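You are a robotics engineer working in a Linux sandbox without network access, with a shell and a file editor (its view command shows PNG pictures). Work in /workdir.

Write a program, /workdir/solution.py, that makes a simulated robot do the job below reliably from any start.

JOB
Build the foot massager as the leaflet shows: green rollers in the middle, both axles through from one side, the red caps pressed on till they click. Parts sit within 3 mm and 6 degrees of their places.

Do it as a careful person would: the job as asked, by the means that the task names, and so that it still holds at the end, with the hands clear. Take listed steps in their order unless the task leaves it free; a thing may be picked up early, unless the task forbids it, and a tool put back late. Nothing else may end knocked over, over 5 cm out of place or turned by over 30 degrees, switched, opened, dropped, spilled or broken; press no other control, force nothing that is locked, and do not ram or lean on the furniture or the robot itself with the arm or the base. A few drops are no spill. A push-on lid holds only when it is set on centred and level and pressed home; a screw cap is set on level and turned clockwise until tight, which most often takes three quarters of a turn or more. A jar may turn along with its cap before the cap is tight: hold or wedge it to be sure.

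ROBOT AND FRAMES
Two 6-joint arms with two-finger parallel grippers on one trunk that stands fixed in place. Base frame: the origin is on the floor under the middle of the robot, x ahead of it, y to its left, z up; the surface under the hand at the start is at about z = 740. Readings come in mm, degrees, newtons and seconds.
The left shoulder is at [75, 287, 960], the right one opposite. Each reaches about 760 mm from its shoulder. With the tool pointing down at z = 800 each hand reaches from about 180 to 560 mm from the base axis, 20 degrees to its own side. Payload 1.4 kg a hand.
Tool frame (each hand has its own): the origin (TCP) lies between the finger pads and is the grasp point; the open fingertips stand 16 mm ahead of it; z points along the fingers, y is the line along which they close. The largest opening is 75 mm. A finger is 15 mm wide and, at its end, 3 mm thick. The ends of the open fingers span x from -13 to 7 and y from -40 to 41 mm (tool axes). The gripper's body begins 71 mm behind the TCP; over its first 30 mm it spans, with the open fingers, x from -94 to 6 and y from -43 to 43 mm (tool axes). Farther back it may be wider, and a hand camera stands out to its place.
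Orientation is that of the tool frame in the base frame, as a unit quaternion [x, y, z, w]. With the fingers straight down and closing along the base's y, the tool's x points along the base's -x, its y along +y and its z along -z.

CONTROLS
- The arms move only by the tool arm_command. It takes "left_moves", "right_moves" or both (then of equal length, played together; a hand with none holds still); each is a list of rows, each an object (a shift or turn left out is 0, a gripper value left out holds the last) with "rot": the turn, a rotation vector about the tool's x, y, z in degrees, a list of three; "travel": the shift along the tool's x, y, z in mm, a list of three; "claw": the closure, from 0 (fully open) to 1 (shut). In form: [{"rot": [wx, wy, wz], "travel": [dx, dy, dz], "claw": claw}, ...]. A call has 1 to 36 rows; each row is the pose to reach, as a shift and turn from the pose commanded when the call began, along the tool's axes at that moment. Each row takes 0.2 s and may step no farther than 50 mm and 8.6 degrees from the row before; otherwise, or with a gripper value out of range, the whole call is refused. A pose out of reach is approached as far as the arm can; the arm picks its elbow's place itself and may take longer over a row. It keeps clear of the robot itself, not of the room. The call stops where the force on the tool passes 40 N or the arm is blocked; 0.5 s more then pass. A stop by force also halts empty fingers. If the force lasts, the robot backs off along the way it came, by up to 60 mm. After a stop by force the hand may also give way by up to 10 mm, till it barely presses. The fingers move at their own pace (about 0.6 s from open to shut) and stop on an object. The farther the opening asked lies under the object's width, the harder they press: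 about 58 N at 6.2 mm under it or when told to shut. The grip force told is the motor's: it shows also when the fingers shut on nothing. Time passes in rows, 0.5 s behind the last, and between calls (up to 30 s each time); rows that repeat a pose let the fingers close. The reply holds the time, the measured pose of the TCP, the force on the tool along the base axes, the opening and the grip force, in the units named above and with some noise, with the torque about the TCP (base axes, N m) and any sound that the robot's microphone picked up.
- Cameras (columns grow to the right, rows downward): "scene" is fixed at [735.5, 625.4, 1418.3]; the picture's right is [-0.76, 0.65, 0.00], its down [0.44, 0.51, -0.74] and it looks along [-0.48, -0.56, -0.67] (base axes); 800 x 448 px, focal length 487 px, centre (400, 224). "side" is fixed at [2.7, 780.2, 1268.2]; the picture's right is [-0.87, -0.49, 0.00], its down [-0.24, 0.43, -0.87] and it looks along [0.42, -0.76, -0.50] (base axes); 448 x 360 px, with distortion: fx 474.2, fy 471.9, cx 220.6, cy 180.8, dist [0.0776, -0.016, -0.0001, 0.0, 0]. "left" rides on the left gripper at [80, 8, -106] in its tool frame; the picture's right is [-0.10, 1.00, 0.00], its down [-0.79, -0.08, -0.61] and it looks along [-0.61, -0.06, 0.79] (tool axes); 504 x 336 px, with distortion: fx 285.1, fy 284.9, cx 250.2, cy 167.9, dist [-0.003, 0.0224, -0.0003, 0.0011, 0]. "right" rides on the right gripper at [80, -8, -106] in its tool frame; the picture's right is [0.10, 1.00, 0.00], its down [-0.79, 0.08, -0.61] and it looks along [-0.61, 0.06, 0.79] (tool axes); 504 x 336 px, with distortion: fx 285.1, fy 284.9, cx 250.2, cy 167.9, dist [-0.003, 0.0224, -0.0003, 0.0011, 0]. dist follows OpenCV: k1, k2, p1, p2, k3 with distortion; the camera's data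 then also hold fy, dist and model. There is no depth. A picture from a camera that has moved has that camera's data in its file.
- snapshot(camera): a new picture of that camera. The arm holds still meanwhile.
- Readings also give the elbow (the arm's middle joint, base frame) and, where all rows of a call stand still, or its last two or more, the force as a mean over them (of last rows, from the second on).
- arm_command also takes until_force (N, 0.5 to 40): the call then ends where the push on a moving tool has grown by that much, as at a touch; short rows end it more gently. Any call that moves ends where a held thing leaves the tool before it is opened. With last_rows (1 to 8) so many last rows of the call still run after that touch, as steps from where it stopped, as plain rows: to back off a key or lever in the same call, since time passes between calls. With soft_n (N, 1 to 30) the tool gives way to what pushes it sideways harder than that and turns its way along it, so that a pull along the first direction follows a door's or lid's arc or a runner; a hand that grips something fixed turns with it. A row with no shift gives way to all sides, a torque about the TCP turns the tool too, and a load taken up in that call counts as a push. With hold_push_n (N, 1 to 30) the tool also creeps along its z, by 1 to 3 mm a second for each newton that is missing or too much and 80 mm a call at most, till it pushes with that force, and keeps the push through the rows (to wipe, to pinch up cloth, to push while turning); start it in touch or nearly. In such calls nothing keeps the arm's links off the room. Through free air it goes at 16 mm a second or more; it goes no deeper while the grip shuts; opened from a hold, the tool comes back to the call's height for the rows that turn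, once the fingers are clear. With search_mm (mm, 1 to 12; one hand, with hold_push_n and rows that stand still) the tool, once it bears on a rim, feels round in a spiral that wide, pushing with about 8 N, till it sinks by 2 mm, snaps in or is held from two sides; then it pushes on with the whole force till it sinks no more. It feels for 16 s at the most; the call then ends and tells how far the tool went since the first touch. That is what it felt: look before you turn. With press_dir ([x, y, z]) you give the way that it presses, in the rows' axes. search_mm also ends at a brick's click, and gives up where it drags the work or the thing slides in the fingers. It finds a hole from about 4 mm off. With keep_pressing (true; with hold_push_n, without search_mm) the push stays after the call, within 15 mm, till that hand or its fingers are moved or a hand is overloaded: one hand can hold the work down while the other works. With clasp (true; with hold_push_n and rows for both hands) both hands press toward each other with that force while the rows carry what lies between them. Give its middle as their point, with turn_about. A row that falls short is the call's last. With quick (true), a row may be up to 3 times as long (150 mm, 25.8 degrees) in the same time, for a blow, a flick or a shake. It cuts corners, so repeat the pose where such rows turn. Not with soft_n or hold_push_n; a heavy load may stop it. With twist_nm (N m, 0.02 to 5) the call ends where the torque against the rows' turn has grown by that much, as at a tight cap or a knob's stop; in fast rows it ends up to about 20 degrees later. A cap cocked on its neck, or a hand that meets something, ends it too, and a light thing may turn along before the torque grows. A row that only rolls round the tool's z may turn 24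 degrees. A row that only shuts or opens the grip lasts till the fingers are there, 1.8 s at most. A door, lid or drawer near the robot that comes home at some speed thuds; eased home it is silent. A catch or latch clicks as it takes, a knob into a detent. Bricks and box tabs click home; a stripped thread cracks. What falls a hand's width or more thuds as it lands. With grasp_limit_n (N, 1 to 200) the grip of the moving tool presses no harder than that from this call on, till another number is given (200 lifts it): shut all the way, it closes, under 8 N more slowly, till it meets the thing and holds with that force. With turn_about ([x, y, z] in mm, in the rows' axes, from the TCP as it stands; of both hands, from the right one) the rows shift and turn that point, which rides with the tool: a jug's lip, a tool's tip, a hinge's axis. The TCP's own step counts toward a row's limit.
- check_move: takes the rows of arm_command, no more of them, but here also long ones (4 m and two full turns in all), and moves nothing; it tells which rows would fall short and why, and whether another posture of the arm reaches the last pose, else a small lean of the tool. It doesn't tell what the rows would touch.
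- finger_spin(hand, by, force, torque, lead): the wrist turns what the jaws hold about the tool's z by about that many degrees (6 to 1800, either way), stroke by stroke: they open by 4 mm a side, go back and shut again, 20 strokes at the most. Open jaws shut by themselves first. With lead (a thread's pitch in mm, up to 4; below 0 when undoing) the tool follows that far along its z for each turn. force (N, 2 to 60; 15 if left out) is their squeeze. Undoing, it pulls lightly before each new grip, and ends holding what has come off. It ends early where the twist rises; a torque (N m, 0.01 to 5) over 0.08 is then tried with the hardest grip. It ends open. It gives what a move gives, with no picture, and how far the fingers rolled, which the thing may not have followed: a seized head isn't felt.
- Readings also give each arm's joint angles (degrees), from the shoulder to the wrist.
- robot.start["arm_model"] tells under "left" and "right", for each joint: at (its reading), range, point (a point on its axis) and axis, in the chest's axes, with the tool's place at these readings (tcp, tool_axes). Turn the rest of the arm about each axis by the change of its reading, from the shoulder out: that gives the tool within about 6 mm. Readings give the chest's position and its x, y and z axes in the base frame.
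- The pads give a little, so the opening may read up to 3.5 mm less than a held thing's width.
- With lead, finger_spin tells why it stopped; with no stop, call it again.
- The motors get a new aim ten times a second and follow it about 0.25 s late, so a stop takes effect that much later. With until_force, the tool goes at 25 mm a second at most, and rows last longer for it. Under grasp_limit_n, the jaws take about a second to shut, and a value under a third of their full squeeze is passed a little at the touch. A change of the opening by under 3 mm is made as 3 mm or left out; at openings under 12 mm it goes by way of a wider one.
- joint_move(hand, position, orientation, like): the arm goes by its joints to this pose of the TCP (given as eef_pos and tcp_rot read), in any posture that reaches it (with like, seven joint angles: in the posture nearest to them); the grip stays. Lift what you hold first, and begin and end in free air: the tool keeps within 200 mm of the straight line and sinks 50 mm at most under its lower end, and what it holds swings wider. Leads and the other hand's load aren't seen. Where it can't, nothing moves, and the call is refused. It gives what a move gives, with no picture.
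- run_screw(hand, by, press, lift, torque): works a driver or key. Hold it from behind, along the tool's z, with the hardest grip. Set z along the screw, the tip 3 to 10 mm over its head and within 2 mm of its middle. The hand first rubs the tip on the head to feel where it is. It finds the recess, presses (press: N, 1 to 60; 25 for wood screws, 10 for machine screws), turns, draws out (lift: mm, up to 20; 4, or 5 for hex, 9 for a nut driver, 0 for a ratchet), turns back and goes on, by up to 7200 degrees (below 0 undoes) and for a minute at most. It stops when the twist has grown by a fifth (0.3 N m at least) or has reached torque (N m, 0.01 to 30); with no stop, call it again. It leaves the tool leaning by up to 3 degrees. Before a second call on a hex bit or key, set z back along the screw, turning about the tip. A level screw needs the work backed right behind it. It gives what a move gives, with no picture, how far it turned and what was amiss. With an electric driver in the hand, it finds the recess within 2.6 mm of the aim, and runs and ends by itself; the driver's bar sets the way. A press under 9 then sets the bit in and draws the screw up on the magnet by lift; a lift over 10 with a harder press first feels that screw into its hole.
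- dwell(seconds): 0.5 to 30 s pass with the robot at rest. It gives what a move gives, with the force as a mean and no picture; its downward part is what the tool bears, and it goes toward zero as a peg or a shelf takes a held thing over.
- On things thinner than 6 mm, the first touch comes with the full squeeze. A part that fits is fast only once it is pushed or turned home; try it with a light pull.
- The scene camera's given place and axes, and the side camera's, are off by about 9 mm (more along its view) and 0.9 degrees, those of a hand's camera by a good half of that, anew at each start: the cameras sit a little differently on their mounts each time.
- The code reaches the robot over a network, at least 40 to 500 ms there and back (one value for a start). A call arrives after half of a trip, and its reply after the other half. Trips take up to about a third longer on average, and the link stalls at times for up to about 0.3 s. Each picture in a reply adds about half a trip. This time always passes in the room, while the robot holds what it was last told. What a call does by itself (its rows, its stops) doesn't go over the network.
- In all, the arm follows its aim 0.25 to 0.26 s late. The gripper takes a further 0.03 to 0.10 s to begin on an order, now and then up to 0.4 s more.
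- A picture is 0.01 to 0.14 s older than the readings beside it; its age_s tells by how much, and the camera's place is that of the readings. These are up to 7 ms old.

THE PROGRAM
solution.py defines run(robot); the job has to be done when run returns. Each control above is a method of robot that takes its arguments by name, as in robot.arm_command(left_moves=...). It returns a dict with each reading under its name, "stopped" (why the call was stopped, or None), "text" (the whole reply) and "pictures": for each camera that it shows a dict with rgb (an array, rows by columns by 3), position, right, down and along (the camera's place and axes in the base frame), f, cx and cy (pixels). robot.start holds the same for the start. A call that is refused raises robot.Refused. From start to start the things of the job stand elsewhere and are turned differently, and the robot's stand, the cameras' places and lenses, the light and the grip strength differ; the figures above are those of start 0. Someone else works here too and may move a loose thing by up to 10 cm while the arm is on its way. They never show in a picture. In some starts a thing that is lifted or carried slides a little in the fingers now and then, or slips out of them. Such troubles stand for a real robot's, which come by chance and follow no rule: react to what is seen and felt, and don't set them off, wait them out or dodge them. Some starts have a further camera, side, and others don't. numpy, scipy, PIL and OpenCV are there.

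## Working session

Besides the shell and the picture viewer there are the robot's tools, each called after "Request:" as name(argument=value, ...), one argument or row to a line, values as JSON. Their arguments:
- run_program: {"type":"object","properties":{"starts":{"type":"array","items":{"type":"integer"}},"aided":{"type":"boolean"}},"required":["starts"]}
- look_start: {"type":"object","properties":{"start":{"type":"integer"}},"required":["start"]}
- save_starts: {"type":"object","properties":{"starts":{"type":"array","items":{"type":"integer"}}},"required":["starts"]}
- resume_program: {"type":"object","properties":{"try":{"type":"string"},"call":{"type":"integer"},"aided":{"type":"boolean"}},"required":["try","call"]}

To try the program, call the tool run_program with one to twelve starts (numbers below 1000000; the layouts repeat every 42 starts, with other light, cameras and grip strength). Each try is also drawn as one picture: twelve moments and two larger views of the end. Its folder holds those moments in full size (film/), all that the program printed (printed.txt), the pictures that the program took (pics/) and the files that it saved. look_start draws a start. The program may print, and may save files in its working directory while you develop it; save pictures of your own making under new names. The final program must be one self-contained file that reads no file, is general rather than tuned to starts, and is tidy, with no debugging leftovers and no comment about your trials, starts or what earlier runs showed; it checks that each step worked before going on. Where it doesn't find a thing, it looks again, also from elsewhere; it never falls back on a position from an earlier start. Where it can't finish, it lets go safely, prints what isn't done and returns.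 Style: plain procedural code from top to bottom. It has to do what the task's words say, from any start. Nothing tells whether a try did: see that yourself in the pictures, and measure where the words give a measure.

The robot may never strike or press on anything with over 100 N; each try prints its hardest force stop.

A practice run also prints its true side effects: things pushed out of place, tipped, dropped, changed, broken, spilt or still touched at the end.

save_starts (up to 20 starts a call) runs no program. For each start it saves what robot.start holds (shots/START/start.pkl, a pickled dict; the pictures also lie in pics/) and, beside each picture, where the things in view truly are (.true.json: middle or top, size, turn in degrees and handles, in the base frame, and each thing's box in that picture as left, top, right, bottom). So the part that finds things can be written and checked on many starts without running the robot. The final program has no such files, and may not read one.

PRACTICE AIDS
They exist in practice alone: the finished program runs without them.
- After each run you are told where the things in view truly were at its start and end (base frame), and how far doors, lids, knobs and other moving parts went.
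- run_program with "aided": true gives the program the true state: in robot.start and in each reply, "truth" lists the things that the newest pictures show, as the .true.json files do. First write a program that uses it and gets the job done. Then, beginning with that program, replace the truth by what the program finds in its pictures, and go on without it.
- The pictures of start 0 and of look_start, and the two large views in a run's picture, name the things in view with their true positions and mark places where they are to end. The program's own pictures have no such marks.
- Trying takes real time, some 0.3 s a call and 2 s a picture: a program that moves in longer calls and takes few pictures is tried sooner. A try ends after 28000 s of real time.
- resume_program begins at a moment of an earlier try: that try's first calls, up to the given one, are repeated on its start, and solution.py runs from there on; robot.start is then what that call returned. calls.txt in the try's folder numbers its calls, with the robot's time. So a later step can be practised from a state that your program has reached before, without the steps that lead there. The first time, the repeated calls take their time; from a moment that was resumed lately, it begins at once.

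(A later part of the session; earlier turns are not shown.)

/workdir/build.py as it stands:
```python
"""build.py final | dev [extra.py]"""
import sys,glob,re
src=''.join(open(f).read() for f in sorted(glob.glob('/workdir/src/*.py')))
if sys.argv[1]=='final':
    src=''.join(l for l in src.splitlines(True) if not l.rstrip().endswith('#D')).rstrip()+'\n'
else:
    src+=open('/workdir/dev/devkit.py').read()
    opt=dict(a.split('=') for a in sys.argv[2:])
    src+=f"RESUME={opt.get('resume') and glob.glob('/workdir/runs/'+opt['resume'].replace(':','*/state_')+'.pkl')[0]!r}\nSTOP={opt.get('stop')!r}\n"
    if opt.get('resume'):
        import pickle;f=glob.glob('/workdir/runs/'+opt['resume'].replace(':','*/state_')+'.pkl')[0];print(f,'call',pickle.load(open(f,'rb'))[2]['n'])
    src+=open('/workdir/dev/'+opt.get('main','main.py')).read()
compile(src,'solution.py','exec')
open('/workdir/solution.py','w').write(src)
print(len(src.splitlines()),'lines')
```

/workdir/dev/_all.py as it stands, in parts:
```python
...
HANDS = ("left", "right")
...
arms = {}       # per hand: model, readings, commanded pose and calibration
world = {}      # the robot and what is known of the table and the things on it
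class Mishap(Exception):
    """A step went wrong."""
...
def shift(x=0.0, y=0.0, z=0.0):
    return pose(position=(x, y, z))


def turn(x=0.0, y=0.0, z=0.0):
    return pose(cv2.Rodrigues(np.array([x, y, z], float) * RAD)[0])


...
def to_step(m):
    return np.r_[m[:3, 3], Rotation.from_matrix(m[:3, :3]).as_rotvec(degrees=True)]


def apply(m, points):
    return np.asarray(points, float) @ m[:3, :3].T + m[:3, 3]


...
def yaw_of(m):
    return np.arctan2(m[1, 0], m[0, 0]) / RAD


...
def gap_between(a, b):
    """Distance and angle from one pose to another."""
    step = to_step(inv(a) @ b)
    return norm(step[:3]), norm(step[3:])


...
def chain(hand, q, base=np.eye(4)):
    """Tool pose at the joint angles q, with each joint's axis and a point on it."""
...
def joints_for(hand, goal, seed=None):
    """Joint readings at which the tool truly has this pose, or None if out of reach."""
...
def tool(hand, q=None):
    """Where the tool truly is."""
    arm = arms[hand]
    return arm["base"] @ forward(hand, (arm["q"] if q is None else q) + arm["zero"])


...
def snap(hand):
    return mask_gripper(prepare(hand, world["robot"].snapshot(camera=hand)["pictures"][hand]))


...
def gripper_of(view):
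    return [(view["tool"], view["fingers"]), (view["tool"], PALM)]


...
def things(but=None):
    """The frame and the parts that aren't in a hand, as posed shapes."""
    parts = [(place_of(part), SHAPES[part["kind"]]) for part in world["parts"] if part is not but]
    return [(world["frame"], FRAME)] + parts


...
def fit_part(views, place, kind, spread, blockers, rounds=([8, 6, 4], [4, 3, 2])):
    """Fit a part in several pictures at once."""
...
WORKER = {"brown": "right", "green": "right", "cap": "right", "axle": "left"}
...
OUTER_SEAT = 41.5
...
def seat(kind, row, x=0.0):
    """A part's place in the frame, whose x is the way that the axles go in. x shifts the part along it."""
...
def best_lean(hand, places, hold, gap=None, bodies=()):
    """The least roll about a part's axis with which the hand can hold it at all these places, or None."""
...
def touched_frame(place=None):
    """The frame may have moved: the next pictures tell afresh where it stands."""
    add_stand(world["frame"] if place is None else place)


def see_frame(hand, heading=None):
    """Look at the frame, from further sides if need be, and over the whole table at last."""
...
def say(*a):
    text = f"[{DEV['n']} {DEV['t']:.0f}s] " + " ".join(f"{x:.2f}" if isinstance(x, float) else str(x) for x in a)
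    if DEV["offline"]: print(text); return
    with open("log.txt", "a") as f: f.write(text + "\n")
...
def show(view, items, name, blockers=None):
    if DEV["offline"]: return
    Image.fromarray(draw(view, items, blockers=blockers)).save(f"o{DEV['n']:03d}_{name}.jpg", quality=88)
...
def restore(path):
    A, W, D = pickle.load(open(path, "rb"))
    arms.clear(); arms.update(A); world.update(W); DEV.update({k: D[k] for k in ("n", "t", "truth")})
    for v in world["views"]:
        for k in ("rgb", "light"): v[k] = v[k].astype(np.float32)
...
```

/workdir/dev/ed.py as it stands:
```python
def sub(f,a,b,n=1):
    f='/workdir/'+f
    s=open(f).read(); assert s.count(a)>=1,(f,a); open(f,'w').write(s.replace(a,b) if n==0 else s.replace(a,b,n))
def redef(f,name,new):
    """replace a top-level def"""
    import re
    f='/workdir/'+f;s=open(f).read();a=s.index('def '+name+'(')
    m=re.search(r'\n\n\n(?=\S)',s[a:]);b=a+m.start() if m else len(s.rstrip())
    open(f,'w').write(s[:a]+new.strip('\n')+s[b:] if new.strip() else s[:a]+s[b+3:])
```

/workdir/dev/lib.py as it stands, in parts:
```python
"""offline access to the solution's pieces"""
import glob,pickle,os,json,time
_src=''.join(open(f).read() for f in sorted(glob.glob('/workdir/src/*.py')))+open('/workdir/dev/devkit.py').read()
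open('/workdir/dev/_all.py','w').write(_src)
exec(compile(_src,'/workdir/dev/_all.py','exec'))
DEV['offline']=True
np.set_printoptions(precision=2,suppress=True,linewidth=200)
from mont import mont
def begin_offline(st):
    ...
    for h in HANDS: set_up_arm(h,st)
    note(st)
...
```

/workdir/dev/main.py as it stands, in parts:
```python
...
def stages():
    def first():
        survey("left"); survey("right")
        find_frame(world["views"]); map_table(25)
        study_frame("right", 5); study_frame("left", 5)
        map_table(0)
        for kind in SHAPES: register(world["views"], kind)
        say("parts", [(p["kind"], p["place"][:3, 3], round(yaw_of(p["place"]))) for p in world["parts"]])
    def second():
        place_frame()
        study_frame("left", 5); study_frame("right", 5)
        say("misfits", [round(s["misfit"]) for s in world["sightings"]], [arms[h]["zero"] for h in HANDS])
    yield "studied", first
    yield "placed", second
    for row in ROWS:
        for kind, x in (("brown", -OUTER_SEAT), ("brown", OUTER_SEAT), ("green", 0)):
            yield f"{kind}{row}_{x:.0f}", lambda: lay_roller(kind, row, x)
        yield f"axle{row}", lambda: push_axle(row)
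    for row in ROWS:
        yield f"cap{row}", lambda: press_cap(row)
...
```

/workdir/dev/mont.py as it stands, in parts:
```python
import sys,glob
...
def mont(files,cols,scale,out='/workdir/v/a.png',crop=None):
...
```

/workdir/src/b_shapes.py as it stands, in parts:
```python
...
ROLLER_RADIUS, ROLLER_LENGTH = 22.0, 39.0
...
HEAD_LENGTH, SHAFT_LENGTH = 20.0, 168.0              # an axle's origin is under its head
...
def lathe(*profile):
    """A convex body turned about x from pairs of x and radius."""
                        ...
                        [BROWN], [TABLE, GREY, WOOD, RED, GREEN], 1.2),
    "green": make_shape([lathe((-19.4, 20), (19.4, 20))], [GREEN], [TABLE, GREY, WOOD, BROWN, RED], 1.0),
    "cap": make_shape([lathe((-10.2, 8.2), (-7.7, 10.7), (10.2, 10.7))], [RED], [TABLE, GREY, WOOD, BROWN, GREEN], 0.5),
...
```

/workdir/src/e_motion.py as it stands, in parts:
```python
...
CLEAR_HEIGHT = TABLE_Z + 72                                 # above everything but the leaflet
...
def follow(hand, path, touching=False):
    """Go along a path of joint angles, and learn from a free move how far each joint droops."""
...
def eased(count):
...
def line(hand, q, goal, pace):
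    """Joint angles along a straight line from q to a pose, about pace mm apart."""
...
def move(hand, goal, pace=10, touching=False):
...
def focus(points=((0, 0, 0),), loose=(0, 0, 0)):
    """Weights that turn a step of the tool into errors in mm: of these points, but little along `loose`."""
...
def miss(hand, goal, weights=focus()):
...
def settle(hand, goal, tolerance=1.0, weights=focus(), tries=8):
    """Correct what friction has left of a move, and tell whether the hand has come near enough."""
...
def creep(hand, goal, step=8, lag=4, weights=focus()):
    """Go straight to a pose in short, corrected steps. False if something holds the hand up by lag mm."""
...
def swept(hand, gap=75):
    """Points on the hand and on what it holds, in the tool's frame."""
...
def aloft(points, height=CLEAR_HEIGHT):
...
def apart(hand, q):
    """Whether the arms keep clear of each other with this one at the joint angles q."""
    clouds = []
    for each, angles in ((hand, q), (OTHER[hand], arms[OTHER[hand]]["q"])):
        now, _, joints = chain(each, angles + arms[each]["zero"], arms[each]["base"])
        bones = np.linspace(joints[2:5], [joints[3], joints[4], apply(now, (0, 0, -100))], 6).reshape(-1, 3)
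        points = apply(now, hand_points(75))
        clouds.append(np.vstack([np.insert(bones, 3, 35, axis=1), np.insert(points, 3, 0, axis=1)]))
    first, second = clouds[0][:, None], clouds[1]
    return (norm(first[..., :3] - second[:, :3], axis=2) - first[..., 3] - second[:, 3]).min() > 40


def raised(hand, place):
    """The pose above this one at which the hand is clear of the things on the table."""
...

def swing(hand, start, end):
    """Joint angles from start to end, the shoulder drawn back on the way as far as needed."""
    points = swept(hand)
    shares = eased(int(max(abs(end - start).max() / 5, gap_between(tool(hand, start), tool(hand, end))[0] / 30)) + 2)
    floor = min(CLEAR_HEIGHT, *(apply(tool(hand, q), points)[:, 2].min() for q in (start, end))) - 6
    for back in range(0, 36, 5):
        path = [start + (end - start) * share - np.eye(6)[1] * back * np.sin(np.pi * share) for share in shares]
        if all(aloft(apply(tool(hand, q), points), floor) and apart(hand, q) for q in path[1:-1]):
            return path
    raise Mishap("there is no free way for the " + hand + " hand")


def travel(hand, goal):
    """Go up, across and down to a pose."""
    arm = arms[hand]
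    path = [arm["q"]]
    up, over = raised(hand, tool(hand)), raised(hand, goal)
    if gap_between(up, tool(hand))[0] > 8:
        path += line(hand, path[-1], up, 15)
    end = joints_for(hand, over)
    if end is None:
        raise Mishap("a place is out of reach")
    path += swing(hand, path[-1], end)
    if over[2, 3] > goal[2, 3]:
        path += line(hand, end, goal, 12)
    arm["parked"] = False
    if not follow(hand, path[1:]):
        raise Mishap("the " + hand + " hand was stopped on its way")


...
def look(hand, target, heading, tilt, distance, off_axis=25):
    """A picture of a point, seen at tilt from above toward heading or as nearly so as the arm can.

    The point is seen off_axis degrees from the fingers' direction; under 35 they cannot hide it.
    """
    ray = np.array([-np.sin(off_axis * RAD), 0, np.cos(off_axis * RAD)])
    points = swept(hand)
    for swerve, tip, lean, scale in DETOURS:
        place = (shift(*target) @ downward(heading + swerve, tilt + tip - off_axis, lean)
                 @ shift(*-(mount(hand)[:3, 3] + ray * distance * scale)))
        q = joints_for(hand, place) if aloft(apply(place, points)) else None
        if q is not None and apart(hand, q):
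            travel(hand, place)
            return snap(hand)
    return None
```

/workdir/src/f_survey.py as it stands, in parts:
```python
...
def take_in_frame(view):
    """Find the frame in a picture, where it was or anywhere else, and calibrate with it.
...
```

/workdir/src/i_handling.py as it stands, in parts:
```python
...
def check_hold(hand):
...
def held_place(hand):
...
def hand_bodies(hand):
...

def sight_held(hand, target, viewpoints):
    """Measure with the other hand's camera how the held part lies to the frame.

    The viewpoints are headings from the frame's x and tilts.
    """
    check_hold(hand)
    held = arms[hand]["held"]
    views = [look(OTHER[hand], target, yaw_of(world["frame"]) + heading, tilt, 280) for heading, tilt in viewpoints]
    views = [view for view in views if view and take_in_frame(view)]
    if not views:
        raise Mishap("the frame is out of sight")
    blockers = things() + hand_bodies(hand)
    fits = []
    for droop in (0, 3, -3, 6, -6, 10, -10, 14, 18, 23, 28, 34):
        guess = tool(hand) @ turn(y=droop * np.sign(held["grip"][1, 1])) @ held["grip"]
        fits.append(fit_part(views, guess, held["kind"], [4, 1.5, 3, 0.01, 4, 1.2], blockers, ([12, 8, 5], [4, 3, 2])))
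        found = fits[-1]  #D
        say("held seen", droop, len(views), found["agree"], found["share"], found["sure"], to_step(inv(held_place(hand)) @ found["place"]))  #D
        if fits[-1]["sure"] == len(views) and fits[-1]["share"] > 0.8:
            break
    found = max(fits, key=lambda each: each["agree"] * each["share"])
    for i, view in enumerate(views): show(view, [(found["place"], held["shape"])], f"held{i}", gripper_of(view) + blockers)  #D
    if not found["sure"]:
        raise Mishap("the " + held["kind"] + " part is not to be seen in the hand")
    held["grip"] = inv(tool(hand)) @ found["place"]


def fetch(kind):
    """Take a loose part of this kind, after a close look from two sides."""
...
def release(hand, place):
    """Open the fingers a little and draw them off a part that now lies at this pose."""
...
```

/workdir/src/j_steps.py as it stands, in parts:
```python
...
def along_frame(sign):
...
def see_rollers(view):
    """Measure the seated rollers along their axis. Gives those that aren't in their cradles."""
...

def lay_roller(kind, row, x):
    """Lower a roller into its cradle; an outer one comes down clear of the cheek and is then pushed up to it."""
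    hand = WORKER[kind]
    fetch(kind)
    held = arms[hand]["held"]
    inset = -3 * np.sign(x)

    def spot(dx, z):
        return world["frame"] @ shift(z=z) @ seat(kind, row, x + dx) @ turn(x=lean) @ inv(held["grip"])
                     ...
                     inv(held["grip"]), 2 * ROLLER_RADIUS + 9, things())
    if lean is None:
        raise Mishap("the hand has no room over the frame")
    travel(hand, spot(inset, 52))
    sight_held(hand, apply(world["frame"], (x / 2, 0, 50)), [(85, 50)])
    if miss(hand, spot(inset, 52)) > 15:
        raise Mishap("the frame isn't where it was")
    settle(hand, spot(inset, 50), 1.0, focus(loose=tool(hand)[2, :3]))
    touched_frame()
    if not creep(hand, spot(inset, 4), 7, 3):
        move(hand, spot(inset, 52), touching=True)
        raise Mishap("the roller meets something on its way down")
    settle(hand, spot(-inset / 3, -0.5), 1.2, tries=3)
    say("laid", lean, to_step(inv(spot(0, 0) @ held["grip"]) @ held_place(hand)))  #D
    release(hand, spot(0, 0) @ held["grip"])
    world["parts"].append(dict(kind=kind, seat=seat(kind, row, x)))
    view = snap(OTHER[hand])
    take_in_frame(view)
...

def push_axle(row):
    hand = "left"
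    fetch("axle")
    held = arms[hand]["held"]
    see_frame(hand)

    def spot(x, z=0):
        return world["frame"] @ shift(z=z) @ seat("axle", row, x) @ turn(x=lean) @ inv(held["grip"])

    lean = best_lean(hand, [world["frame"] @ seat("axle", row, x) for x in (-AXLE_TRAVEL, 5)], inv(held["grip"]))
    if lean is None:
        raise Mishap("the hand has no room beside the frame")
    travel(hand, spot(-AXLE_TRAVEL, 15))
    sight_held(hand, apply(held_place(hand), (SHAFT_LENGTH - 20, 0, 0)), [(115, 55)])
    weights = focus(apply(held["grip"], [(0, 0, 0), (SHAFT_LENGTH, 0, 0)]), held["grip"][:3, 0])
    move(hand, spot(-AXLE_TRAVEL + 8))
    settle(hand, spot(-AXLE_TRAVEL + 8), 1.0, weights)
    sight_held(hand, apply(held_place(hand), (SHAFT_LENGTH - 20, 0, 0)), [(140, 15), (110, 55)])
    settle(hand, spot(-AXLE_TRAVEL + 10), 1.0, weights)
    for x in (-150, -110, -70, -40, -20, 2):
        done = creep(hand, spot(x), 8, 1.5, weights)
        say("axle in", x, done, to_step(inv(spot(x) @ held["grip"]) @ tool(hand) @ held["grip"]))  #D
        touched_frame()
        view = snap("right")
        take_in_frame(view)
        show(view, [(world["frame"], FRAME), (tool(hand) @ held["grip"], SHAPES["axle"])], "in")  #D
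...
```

```bash
cd /workdir && python3 - <<'EOF'
import sys;sys.path.insert(0,'dev')
from mont import mont
d='runs/018_start0/'
mont([d+'o106_held0.jpg',d+'o121_seated.jpg'],2,0.7)
EOF
cat > dev/t33.py <<'EOF'
import sys;sys.path.insert(0,'/workdir/dev')
from lib import *
restore(glob.glob('runs/018*/state_failed.pkl')[0])
for h in HANDS:
    now,_,j=chain(h,arms[h]['q']);print(h,arms[h]['q'],now[:3,3]);print(j)
EOF
python3 dev/t33.py
```

```text
left [ -5.87  -1.34 119.29  59.43  87.72 -10.61] [284.77 324.57 919.7 ]
[[  60.    299.9   918.9 ]
 [  79.88  301.93  959.8 ]
 [  73.77  301.23 1223.73]
 [ 317.02  326.27 1161.89]
 [ 359.65  330.7  1089.79]
 [ 322.11  325.48 1052.72]]
right [ 39.55  23.57 110.5   27.91  80.6  -33.3 ] [353.29 -53.52 832.9 ]
[[  60.   -300.1   918.9 ]
 [  75.42 -287.29  959.8 ]
 [ 156.86 -220.14 1201.78]
 [ 324.71  -81.5  1074.43]
 [ 371.33  -42.96 1016.32]
 [ 346.96  -55.6   970.94]]
```

View /workdir/v/a.png

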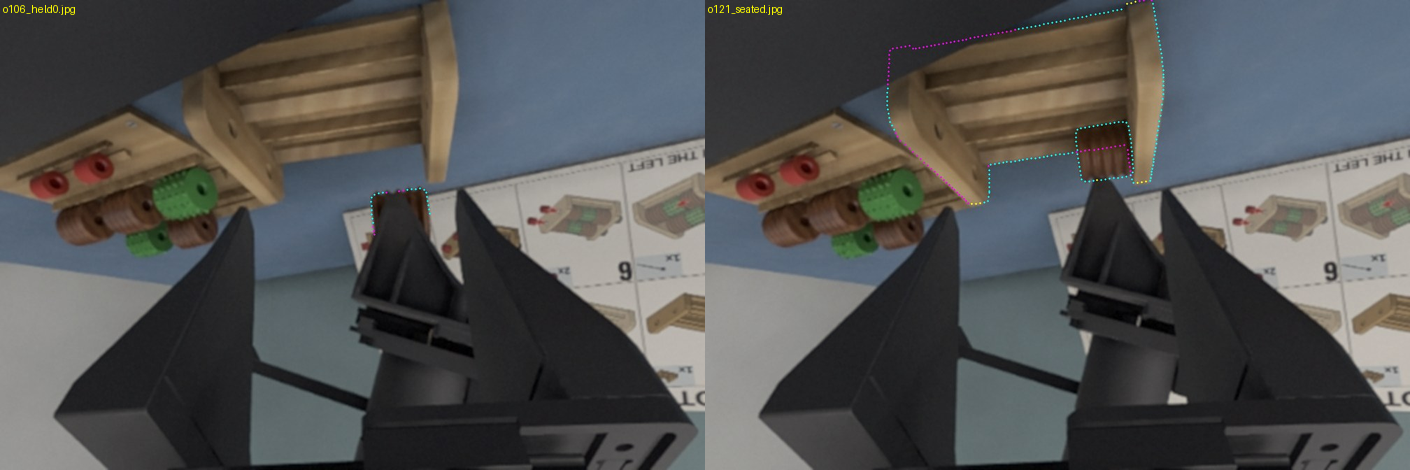

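```bash
cd /workdir && python3 - <<'EOF'
import sys;sys.path.insert(0,'dev')
from ed import *
sub('src/b_shapes.py','lathe((-19.4, 20), (19.4, 20))','lathe((-19.4, 20.4), (19.4, 20.4))')
f='src/e_motion.py'
sub(f,'.min() > 40','.min() > 25')
redef(f,'swing','''
def swing(hand, start, end):
    """Joint angles from start to end, the shoulder drawn back on the way as far as needed, or None."""
    points = swept(hand)
    shares = eased(int(max(abs(end - start).max() / 5, gap_between(tool(hand, start), tool(hand, end))[0] / 30)) + 2)
    floor = min(CLEAR_HEIGHT, *(apply(tool(hand, q), points)[:, 2].min() for q in (start, end))) - 6
    for back in range(0, 41, 5):
        path = [start + (end - start) * share - np.eye(6)[1] * back * np.sin(np.pi * share) for share in shares]
        if all(aloft(apply(tool(hand, q), points), floor) and apart(hand, q) for q in path[1:-1]):
            return path
    return None


def route(hand, goal):
    """Joint angles that lead up, across and down to a pose, or None."""
    path = [arms[hand]["q"]]
    up, over = raised(hand, tool(hand)), raised(hand, goal)
    if gap_between(up, tool(hand))[0] > 8:
        path += line(hand, path[-1], up, 15)
    end = joints_for(hand, over)
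    across = swing(hand, path[-1], end) if end is not None and apart(hand, end) else None
    if across is None:
        return None
    return path[1:] + across + (line(hand, end, goal, 12) if over[2, 3] > goal[2, 3] else [])
''')
redef(f,'travel','''
def travel(hand, goal):
    path = route(hand, goal)
    if path is None:
        raise Mishap("there is no free way for the " + hand + " hand")
    arms[hand]["parked"] = False
    if not follow(hand, path):
        raise Mishap("the " + hand + " hand was stopped on its way")
''')
sub(f,'''        q = joints_for(hand, place) if aloft(apply(place, points)) else None
        if q is not None and apart(hand, q):
''','''        if aloft(apply(place, points)) and route(hand, place):
''')
f='src/i_handling.py'
redef(f,'sight_held','''
def sight_held(hand, views):
    """Measure how the held part lies in the fingers, in which it may have slid or swivelled."""
    check_hold(hand)
    held = arms[hand]["held"]
    blockers = things() + hand_bodies(hand)
    fits = []
    for droop in (0, 4, -4, 8, -8, 12, -12, 17, -17, 22, 28, 34):
        guess = tool(hand) @ turn(y=droop * np.sign(held["grip"][1, 1])) @ held["grip"]
        spread = [3, 0.3, 3, 0.01, 2, 0.5] if views[0]["hand"] == hand else [3, 1.5, 3, 0.01, 3, 1.2]
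        fits.append(fit_part(views, guess, held["kind"], spread, blockers, ([12, 8, 5], [4, 3, 2])))
        found = fits[-1]  #D
        say("held seen", droop, len(views), found["agree"], found["share"], found["sure"], to_step(inv(held_place(hand)) @ found["place"]))  #D
        if fits[-1]["sure"] == len(views) and fits[-1]["share"] > 0.8:
            break
    found = max(fits, key=lambda each: each["agree"] * each["share"])
    for i, view in enumerate(views): show(view, [(found["place"], held["shape"])], f"held{i}", gripper_of(view) + blockers)  #D
    if not found["sure"]:
        raise Mishap("the " + held["kind"] + " part is not to be seen in the hand")
    held["grip"] = inv(tool(hand)) @ found["place"]
''')
f='src/j_steps.py'
redef(f,'lay_roller','''
def seated(kinds, row):
    return [part for part in world["parts"] if part["kind"] in kinds and "seat" in part and part["seat"][1, 3] * row > 0]


def lay_roller(kind, row, side):
    """Lower a roller into its cradle. An outer one comes down clear of its cheek and is then pushed up to it."""
    hand = WORKER[kind]
    fetch(kind)
    held = arms[hand]["held"]
    x = side * (OUTER_SEAT - 4) if side else np.mean([part["seat"][0, 3] for part in seated(["brown"], row)])

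    def spot(dx, z):
        return world["frame"] @ shift(z=z) @ seat(kind, row, x + dx) @ turn(x=lean) @ inv(held["grip"])

    see_frame(hand, along_frame(-1))
    lean = best_lean(hand, [world["frame"] @ shift(z=z) @ seat(kind, row, x) for z in (50, 5)],
                     inv(held["grip"]), 2 * ROLLER_RADIUS + 9, things())
    if lean is None:
        raise Mishap("the hand has no room over the frame")
    travel(hand, spot(0, 50))
    view = snap(hand)
    sight_held(hand, [view])
    if not take_in_frame(view) or miss(hand, spot(0, 50)) > 15:
        raise Mishap("the frame isn't where it was")
    touched_frame(world["frame"] @ inv(view["tool"]) @ tool(hand) if False else None)  #D
    for dx in (0, -3 * side, -6 * side) if side else (0, 2.5, -2.5, 5, -5):
        settle(hand, spot(dx, 49), 0.8, focus(loose=tool(hand)[2, :3]))
        if creep(hand, spot(dx, 4), 7, 3):
            break
        move(hand, spot(dx, 49), touching=True)
    else:
        raise Mishap("the roller meets something on its way down")
    settle(hand, spot(8 * side if side else dx, -0.5), 1.2, tries=3)
    say("laid", lean, dx, apply(inv(world["frame"]), held_place(hand)[:3, 3]))  #D
    release(hand, spot(0, 0) @ held["grip"])
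    world["parts"].append(dict(kind=kind, seat=seat(kind, row, side * OUTER_SEAT)))
    see_rollers(see_frame(hand, yaw_of(world["frame"]) + 90))
''')
sub(f,'''    touched_frame(world["frame"] @ inv(view["tool"]) @ tool(hand) if False else None)  #D
''','''    touched_frame()
''')
sub(f,'''def push_axle(row):''','''def sight_axle(viewpoints):
    """Measure with the right camera how the axle in the left hand lies to the frame."""
    target = apply(held_place("left"), (SHAFT_LENGTH - 10, 0, 0))
    views = [look("right", target, yaw_of(world["frame"]) + heading, tilt, 280) for heading, tilt in viewpoints]
    views = [view for view in views if view and take_in_frame(view)]
    if not views:
        raise Mishap("the frame is out of sight")
    sight_held("left", views)


def push_axle(row):''')
sub(f,'sight_held(hand, apply(held_place(hand), (SHAFT_LENGTH - 20, 0, 0)), [(115, 55)])','sight_axle([(115, 45)])')
sub(f,'sight_held(hand, apply(held_place(hand), (SHAFT_LENGTH - 20, 0, 0)), [(140, 15), (110, 55)])','sight_axle([(140, 10), (110, 45)])')
sub('dev/main.py','(("brown", -OUTER_SEAT), ("brown", OUTER_SEAT), ("green", 0))','(("brown", -1), ("brown", 1), ("green", 0))')
EOF
python3 build.py dev stop=axle1 resume=012_start0:placed
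```

```text
/workdir/runs/012_start0/state_placed.pkl call 85
1628 lines
```

Request:
resume_program(
  try="012_start0",
  call=85,
  aided=true,
)

```text
start 0: the program ran to its end; ended at 458 s after 195 calls; force stops 0; side effects: none; picture: runs/019_start0/film.png
truly, at the start (base frame, mm): massager frame middle [426.0, 309.0, 767.0], turned 79.0 degrees; ribbed roller middle [426.0, -170.0, 772.0], turned 65.0 degrees; studded roller middle [426.0, -310.0, 772.0], turned -96.0 degrees; ribbed roller middle [351.0, -240.0, 772.0], turned -145.0 degrees; ribbed roller middle [351.0, -310.0, 772.0], turned -158.0 degrees; studded roller middle [351.0, -170.0, 772.0], turned -12.0 degrees; ribbed roller middle [426.0, -240.0, 772.0], turned -96.0 degrees; steel axle middle [254.0, 271.0, 760.0], turned 0.0 degrees; steel axle middle [308.0, 271.0, 760.0], turned 0.0 degrees; axle cap middle [291.0, -211.0, 761.0], turned 90.0 degrees; axle cap middle [291.0, -271.0, 761.0], turned 90.0 degrees; leaflet middle [659.0, 95.0, 873.0], turned -93.0 degrees
truly, at the end (base frame, mm): massager frame middle [335.0, -6.0, 767.0], turned 74.0 degrees; ribbed roller middle [376.0, 19.0, 774.0], turned -13.0 degrees; studded roller middle [426.0, -310.0, 772.0], turned -96.0 degrees; ribbed roller middle [355.0, -56.0, 774.0], turned 156.0 degrees; ribbed roller middle [351.0, -310.0, 772.0], turned -158.0 degrees; studded roller middle [365.0, -18.0, 774.0], turned -13.0 degrees; ribbed roller middle [426.0, -240.0, 772.0], turned -96.0 degrees; steel axle middle [254.0, 271.0, 760.0], turned 0.0 degrees; steel axle middle [374.0, 10.0, 775.0], turned -14.0 degrees; axle cap middle [291.0, -211.0, 761.0], turned 90.0 degrees; axle cap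 middle [291.0, -271.0, 761.0], turned 90.0 degrees; leaflet middle [659.0, 95.0, 873.0], turned -93.0 degrees
```

```bash
cd /workdir && ./lg
```

```text
/workdir/runs/019_start0/
[91 198s] close look brown 133 0.84 2 [-1.3 -8.  -0.7  0.  -0.2  0.6]
[94 202s]    settle right [5.5 1.6 1.1]
[96 204s]    settle right [7.  0.7]
[99 208s]    settle right [4.1 2.4]
[100 209s]    settle right [2.4 1. ]
[101 210s] shut right 43.00
[104 216s] frame seen right 111 1.00 [ 1.5  0.1 -0.6  0.1 -0.5 -0.1]
[106 219s] held seen 0 1 61 0.90 1 [-0.6 -0.1  1.8  0.   0.7 -0.1]
[106 219s] frame seen right 163 1.00 [-1.1 -0.2 -1.   0.1  0.2 -0.1]
[108 221s]    settle right [2.1 0.9 0.8]
[113 227s]    settle right [3.1 2.2]
[119 233s]    settle right [9.5 4.4 3.1 3.1]
[119 233s] laid 0 0 [-42.5  32.1  34.2]
[123 242s] frame seen right 200 1.00 [-0.9  0.3  0.7 -0.4 -0.4  0.3]
[123 242s]    seated brown [-43.  33.] 31 1.00 [ 1.5  0.6 -0.1  0.  -0.  -0.2]
[123 242s] TRUTH frame [335.0, -6.0, 767.0] 254.0 ribb[-41.7  32.8  33. ]
[128 251s] close look brown 146 0.90 2 [-2.1 -6.9 -0.7 -0.   0.4  0.1]
[133 258s] shut right 43.20
[136 264s] frame seen right 115 1.00 [ 1.4 -0.5 -0.5 -0.  -0.5 -0. ]
[138 268s] held seen 0 1 59 0.86 1 [-1.5 -0.  -0.4  0.   0.8 -0. ]
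[138 268s] frame seen right 221 1.00 [-0.7 -0.5 -0.3  0.  -0.1  0. ]
[142 272s]    settle right [3.6 2.  2.2 1.  0.4]
[144 274s]    settle right [4.8 1.7]
[153 284s]    settle right [10.6  2.5  1.9  1.6]
[153 284s] laid 0 0 [44.5 32.6 35.7]
[157 293s] frame seen right 187 1.00 [ 0.5 -0.1  0.1 -0.4 -0.6  0. ]
[157 293s]    seated brown [-43.  33.] 32 1.00 [-0.   0.8 -0.1  0.  -0.   0.1]
[157 293s]    seated brown [41.8 33. ] 26 1.00 [-0.3  0.6 -0.1 -0.  -0.  -0.7]
[157 293s] TRUTH frame [335.0, -6.0, 767.0] 254.0 ribb[-41.7  32.8  33. ] ribb[41.6 32.7 33. ]
[162 302s] close look green 159 0.97 2 [ 1.4 -7.  -1.8  0.  -0.5  1. ]
[169 310s]    settle right [4.  3.5 1.6 1.6]
[170 312s] shut right 43.00
[173 317s] frame seen right 117 1.00 [ 0.8 -0.  -0.6  0.1 -0.5 -0.1]
[175 321s] held seen 0 1 85 0.84 1 [ 2.7  0.1 -0.4 -0.   2.1 -0. ]
[175 321s] frame seen right 150 0.99 [-1.3 -0.3 -0.8  0.5  0.2 -0.1]
[177 323s]    settle right [1.9 2.7 0.6]
[179 325s]    settle right [3.5 0.3]
[182 328s]    settle right [3.8 3.7 3.6]
[182 328s] creep held up 1 7 [0.9 1.2 3.2]
[186 333s]    settle right [1.9 2.7 1.1 0.5]
[188 335s]    settle right [3.6 2.5]
[191 338s]    settle right [4.  4.  3.8]
[191 338s] creep held up 1 7 [1.3 1.3 3.3]
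[198 346s]    settle right [6.7 1.4 1.5 1.1 0.9 1.  0.5]
[200 348s]    settle right [4.2 1.3]
[207 356s]    settle right [5.1 0.7]
[207 356s] laid 0 -2.50 [-2.5 32.7 34.4]
[211 364s] frame seen right 177 0.98 [-0.1  0.2  0.3 -0.  -0.3 -0. ]
[211 364s]    seated brown [-44.3  33. ] 30 1.00 [ 1.3  0.5 -0.1  0.  -0.   0.4]
[211 364s]    seated brown [43.9 33. ] 25 1.00 [-2.2  0.5 -0.   0.  -0.  -0.8]
[211 364s]    seated green [ 1.9 33. ] 55 0.98 [-1.9  1.6 -0.1  0.   0.  -0.2]
[211 364s] TRUTH frame [335.0, -6.0, 767.0] 254.0 ribb[-41.7  32.8  33. ] ribb[41.6 32.7 33. ] stud[ 2.  32.8 33. ]
[217 378s] close look axle 274 0.88 2 [ 0.3 -1.8 -0.3  0.   1.1  0.2]
[222 385s] shut left 20.70
[226 395s] frame seen left 129 0.97 [-1.1 -0.8 -0.6 -0.2 -0.2 -0.1]
[230 407s] frame seen right 63 0.95 [-0.3  1.6  0.6 -0.2 -0.5 -0.1]
[230 407s] held seen 0 1 48 0.46 0 [ 0.2  1.3  0.4 -0.  -0.1  0.2]
[230 407s] held seen 4 1 54 0.51 0 [-0.9  1.3  2.   0.   1.5  1. ]
[230 407s] held seen -4 1 51 0.49 0 [ 1.   1.2  0.3  0.  -0.8 -0.4]
[230 407s] held seen 8 1 60 0.57 1 [-1.   1.9  2.1  0.1  2.   1.3]
[230 407s] held seen -8 1 53 0.51 0 [ 1.6  1.   0.3  0.1 -1.5 -0.8]
[230 407s] held seen 12 1 47 0.45 0 [-0.6  1.8  0.6  0.2  2.   2. ]
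[230 407s] held seen -12 1 53 0.51 0 [ 2.2  0.7  0.6  0.2 -2.1 -1.3]
[230 407s] held seen 17 1 0 0.00 0 [-1.6 -0.  -3.2  0.  17.   0. ]
[230 407s] held seen -17 1 5 0.06 0 [  0.6  -0.    3.5  -0.  -17.    0. ]
[230 407s] held seen 22 1 0 0.00 0 [-2.2  0.  -4.   0.  22.   0. ]
[230 407s] held seen 28 1 4 0.04 0 [-3.1 -0.  -4.9  0.  28.  -0. ]
[230 407s] held seen 34 1 0 0.00 0 [-4.   0.  -5.7  0.  34.   0. ]
[233 411s]    settle left [2.7 2.1 0.5]
[237 417s] frame seen right 71 1.00 [ 0.2 -0.  -0.3 -0.1 -0.3  0. ]
[237 417s] frame seen right 76 0.79 [-0.2  1.3  0.4  0.2 -0.5 -0.3]
[237 417s] held seen 0 2 109 0.72 1 [ 0.4  0.1 -0.4 -0.  -1.1 -0.6]
[237 417s] held seen 4 2 112 0.74 1 [ 0.3  0.  -0.7  0.1 -1.2 -0.6]
[237 417s] held seen -4 2 107 0.72 1 [ 0.6  0.2 -0.2 -0.1 -1.1 -0.7]
[237 417s] held seen 8 2 111 0.73 1 [ 0.3 -0.1 -0.3  0.2 -0.7 -0.3]
[237 417s] held seen -8 2 110 0.73 1 [ 0.8  0.3 -0.9 -0.1 -1.7 -0.9]
[237 417s] held seen 12 2 108 0.70 1 [ 0.5  0.1 -0.7  0.3 -0.8 -0.3]
[237 417s] held seen -12 2 108 0.72 1 [-0.4  0.1 -0.3 -0.1 -1.8 -1.1]
[237 417s] held seen 17 2 107 0.72 1 [ 1.8  1.1 -1.4  0.8  0.9  0.5]
[237 417s] held seen -17 2 2 0.02 0 [ -0.1   0.    3.1  -0.4 -17.    0. ]
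[237 417s] held seen 22 2 3 0.03 0 [-1.2  0.  -3.8  0.5 22.  -0. ]
[237 417s] held seen 28 2 0 0.00 0 [-1.8  0.  -4.7  0.6 28.  -0. ]
[237 417s] held seen 34 2 2 0.02 0 [-2.5  0.1 -5.6  0.8 34.  -0. ]
[240 421s]    settle left [2.4 3.9 1.1 1. ]
[242 423s]    settle left [2.9 1. ]
[246 427s]    settle left [2.8 1.9 1.6]
[246 427s] creep held up 2 4 [ 1.2  0.6 -0.4]
[246 427s] axle in -150 False [-7.2  1.  -0.6  0.   0.3  0.1]
[247 427s] frame seen right 70 0.77 [-0.1  1.3  0.1  0.2 -0.4 -0.2]
[247 427s] TRUTH frame [335.0, -6.0, 767.0] 254.0 ribb[-41.7  32.8  33. ] ribb[41.6 32.7 33. ] stud[ 2.  32.8 33. ]
[249 430s]    settle left [1.9 0.9]
[251 432s]    settle left [1.5 0.7]
[254 435s]    settle left [1.7 1. ]
[256 437s]    settle left [1.5 1.4]
[258 439s]    settle left [2.  1.4]
[258 439s] axle in -110 True [-0.9  0.5 -0.7  0.1  0.3  0. ]
[259 439s] frame seen right 71 0.79 [ 0.2  0.3 -0.   0.3 -0.4 -0.1]
[259 439s] TRUTH frame [335.0, -6.0, 767.0] 254.0 ribb[-36.   31.3  35. ] ribb[42.6 33.  33. ] stud[ 3.  33.1 33. ] stee[-111.6   33.5   35. ]
[265 446s] axle in -70 True [-0.4 -0.1 -0.4 -0.3  0.2  0.2]
[266 446s] frame seen right 72 0.80 [ 0.2  0.3  0.   0.1 -0.4 -0.1]
[266 446s] TRUTH frame [335.0, -6.0, 767.0] 254.0 ribb[-36.3  32.2  35. ] ribb[42.6 33.  33. ] stud[ 3.5 31.2 36. ] stee[-70.8  32.8  35. ]
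[270 450s] axle in -40 True [-2.2 -1.2 -0.4 -0.6  0.2  0.2]
[271 450s] frame seen right 71 0.80 [-0.  -0.4  0.2  0.2 -0.3 -0. ]
[271 450s] TRUTH frame [335.0, -6.0, 767.0] 254.0 ribb[-35.3  32.5  35. ] ribb[42.1 30.8 36. ] stud[ 3.5 31.2 35. ] stee[-43.6  32.2  36. ]
[275 455s] HALT None ['left hand out of reach, approached as far as the arm can: row 1 (row 1: the arm would meet the other arm; short by 6.0 mm and 1.0 degrees)']
[275 455s] creep held up 2 3 [1.  4.9 0.3]
[275 455s] axle in -20 False [-5.1 -0.2  0.3 -0.6  0.3  0.5]
[276 455s] frame seen right 71 0.79 [ 0.3  0.3  0.2  0.2 -0.4 -0.2]
[276 455s] TRUTH frame [335.0, -6.0, 767.0] 254.0 ribb[-35.3  32.5  35. ] ribb[43.1 31.1 35. ] stud[ 3.5 31.2 35. ] stee[-25.9  32.1  36. ]
[277 456s] HALT None ['left hand out of reach, approached as far as the arm can: row 1 (row 1: the arm would meet the other arm; short by 11.0 mm and 1.0 degrees)']
[277 456s] creep held up 0 4 [1.6 6.6 0.1]
[277 456s] axle in 2 False [-27.3  -0.6   0.2  -0.6   0.3   0.6]
[278 456s] frame seen right 71 0.77 [ 0.1  0.1  0.2  0.1 -0.3 -0.1]
[278 456s] TRUTH frame [335.0, -6.0, 767.0] 254.0 ribb[-35.3  32.5  35. ] ribb[43.1 31.1 35. ] stud[ 3.3 32.1 35. ] stee[-25.9  32.1  36. ]
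[280 458s] HALT None ['left hand out of reach, approached as far as the arm can: row 1 (row 1: the arm would meet the other arm; short by 10.0 mm and 1.0 degrees)']
[280 458s] TRUTH frame [335.0, -6.0, 767.0] 254.0 ribb[-35.3  32.5  34. ] ribb[42.6 33.  34. ] stud[ 3.3 32.1 34. ] stee[-26.1  33.1  35. ]
[280 458s] real 278.37
```

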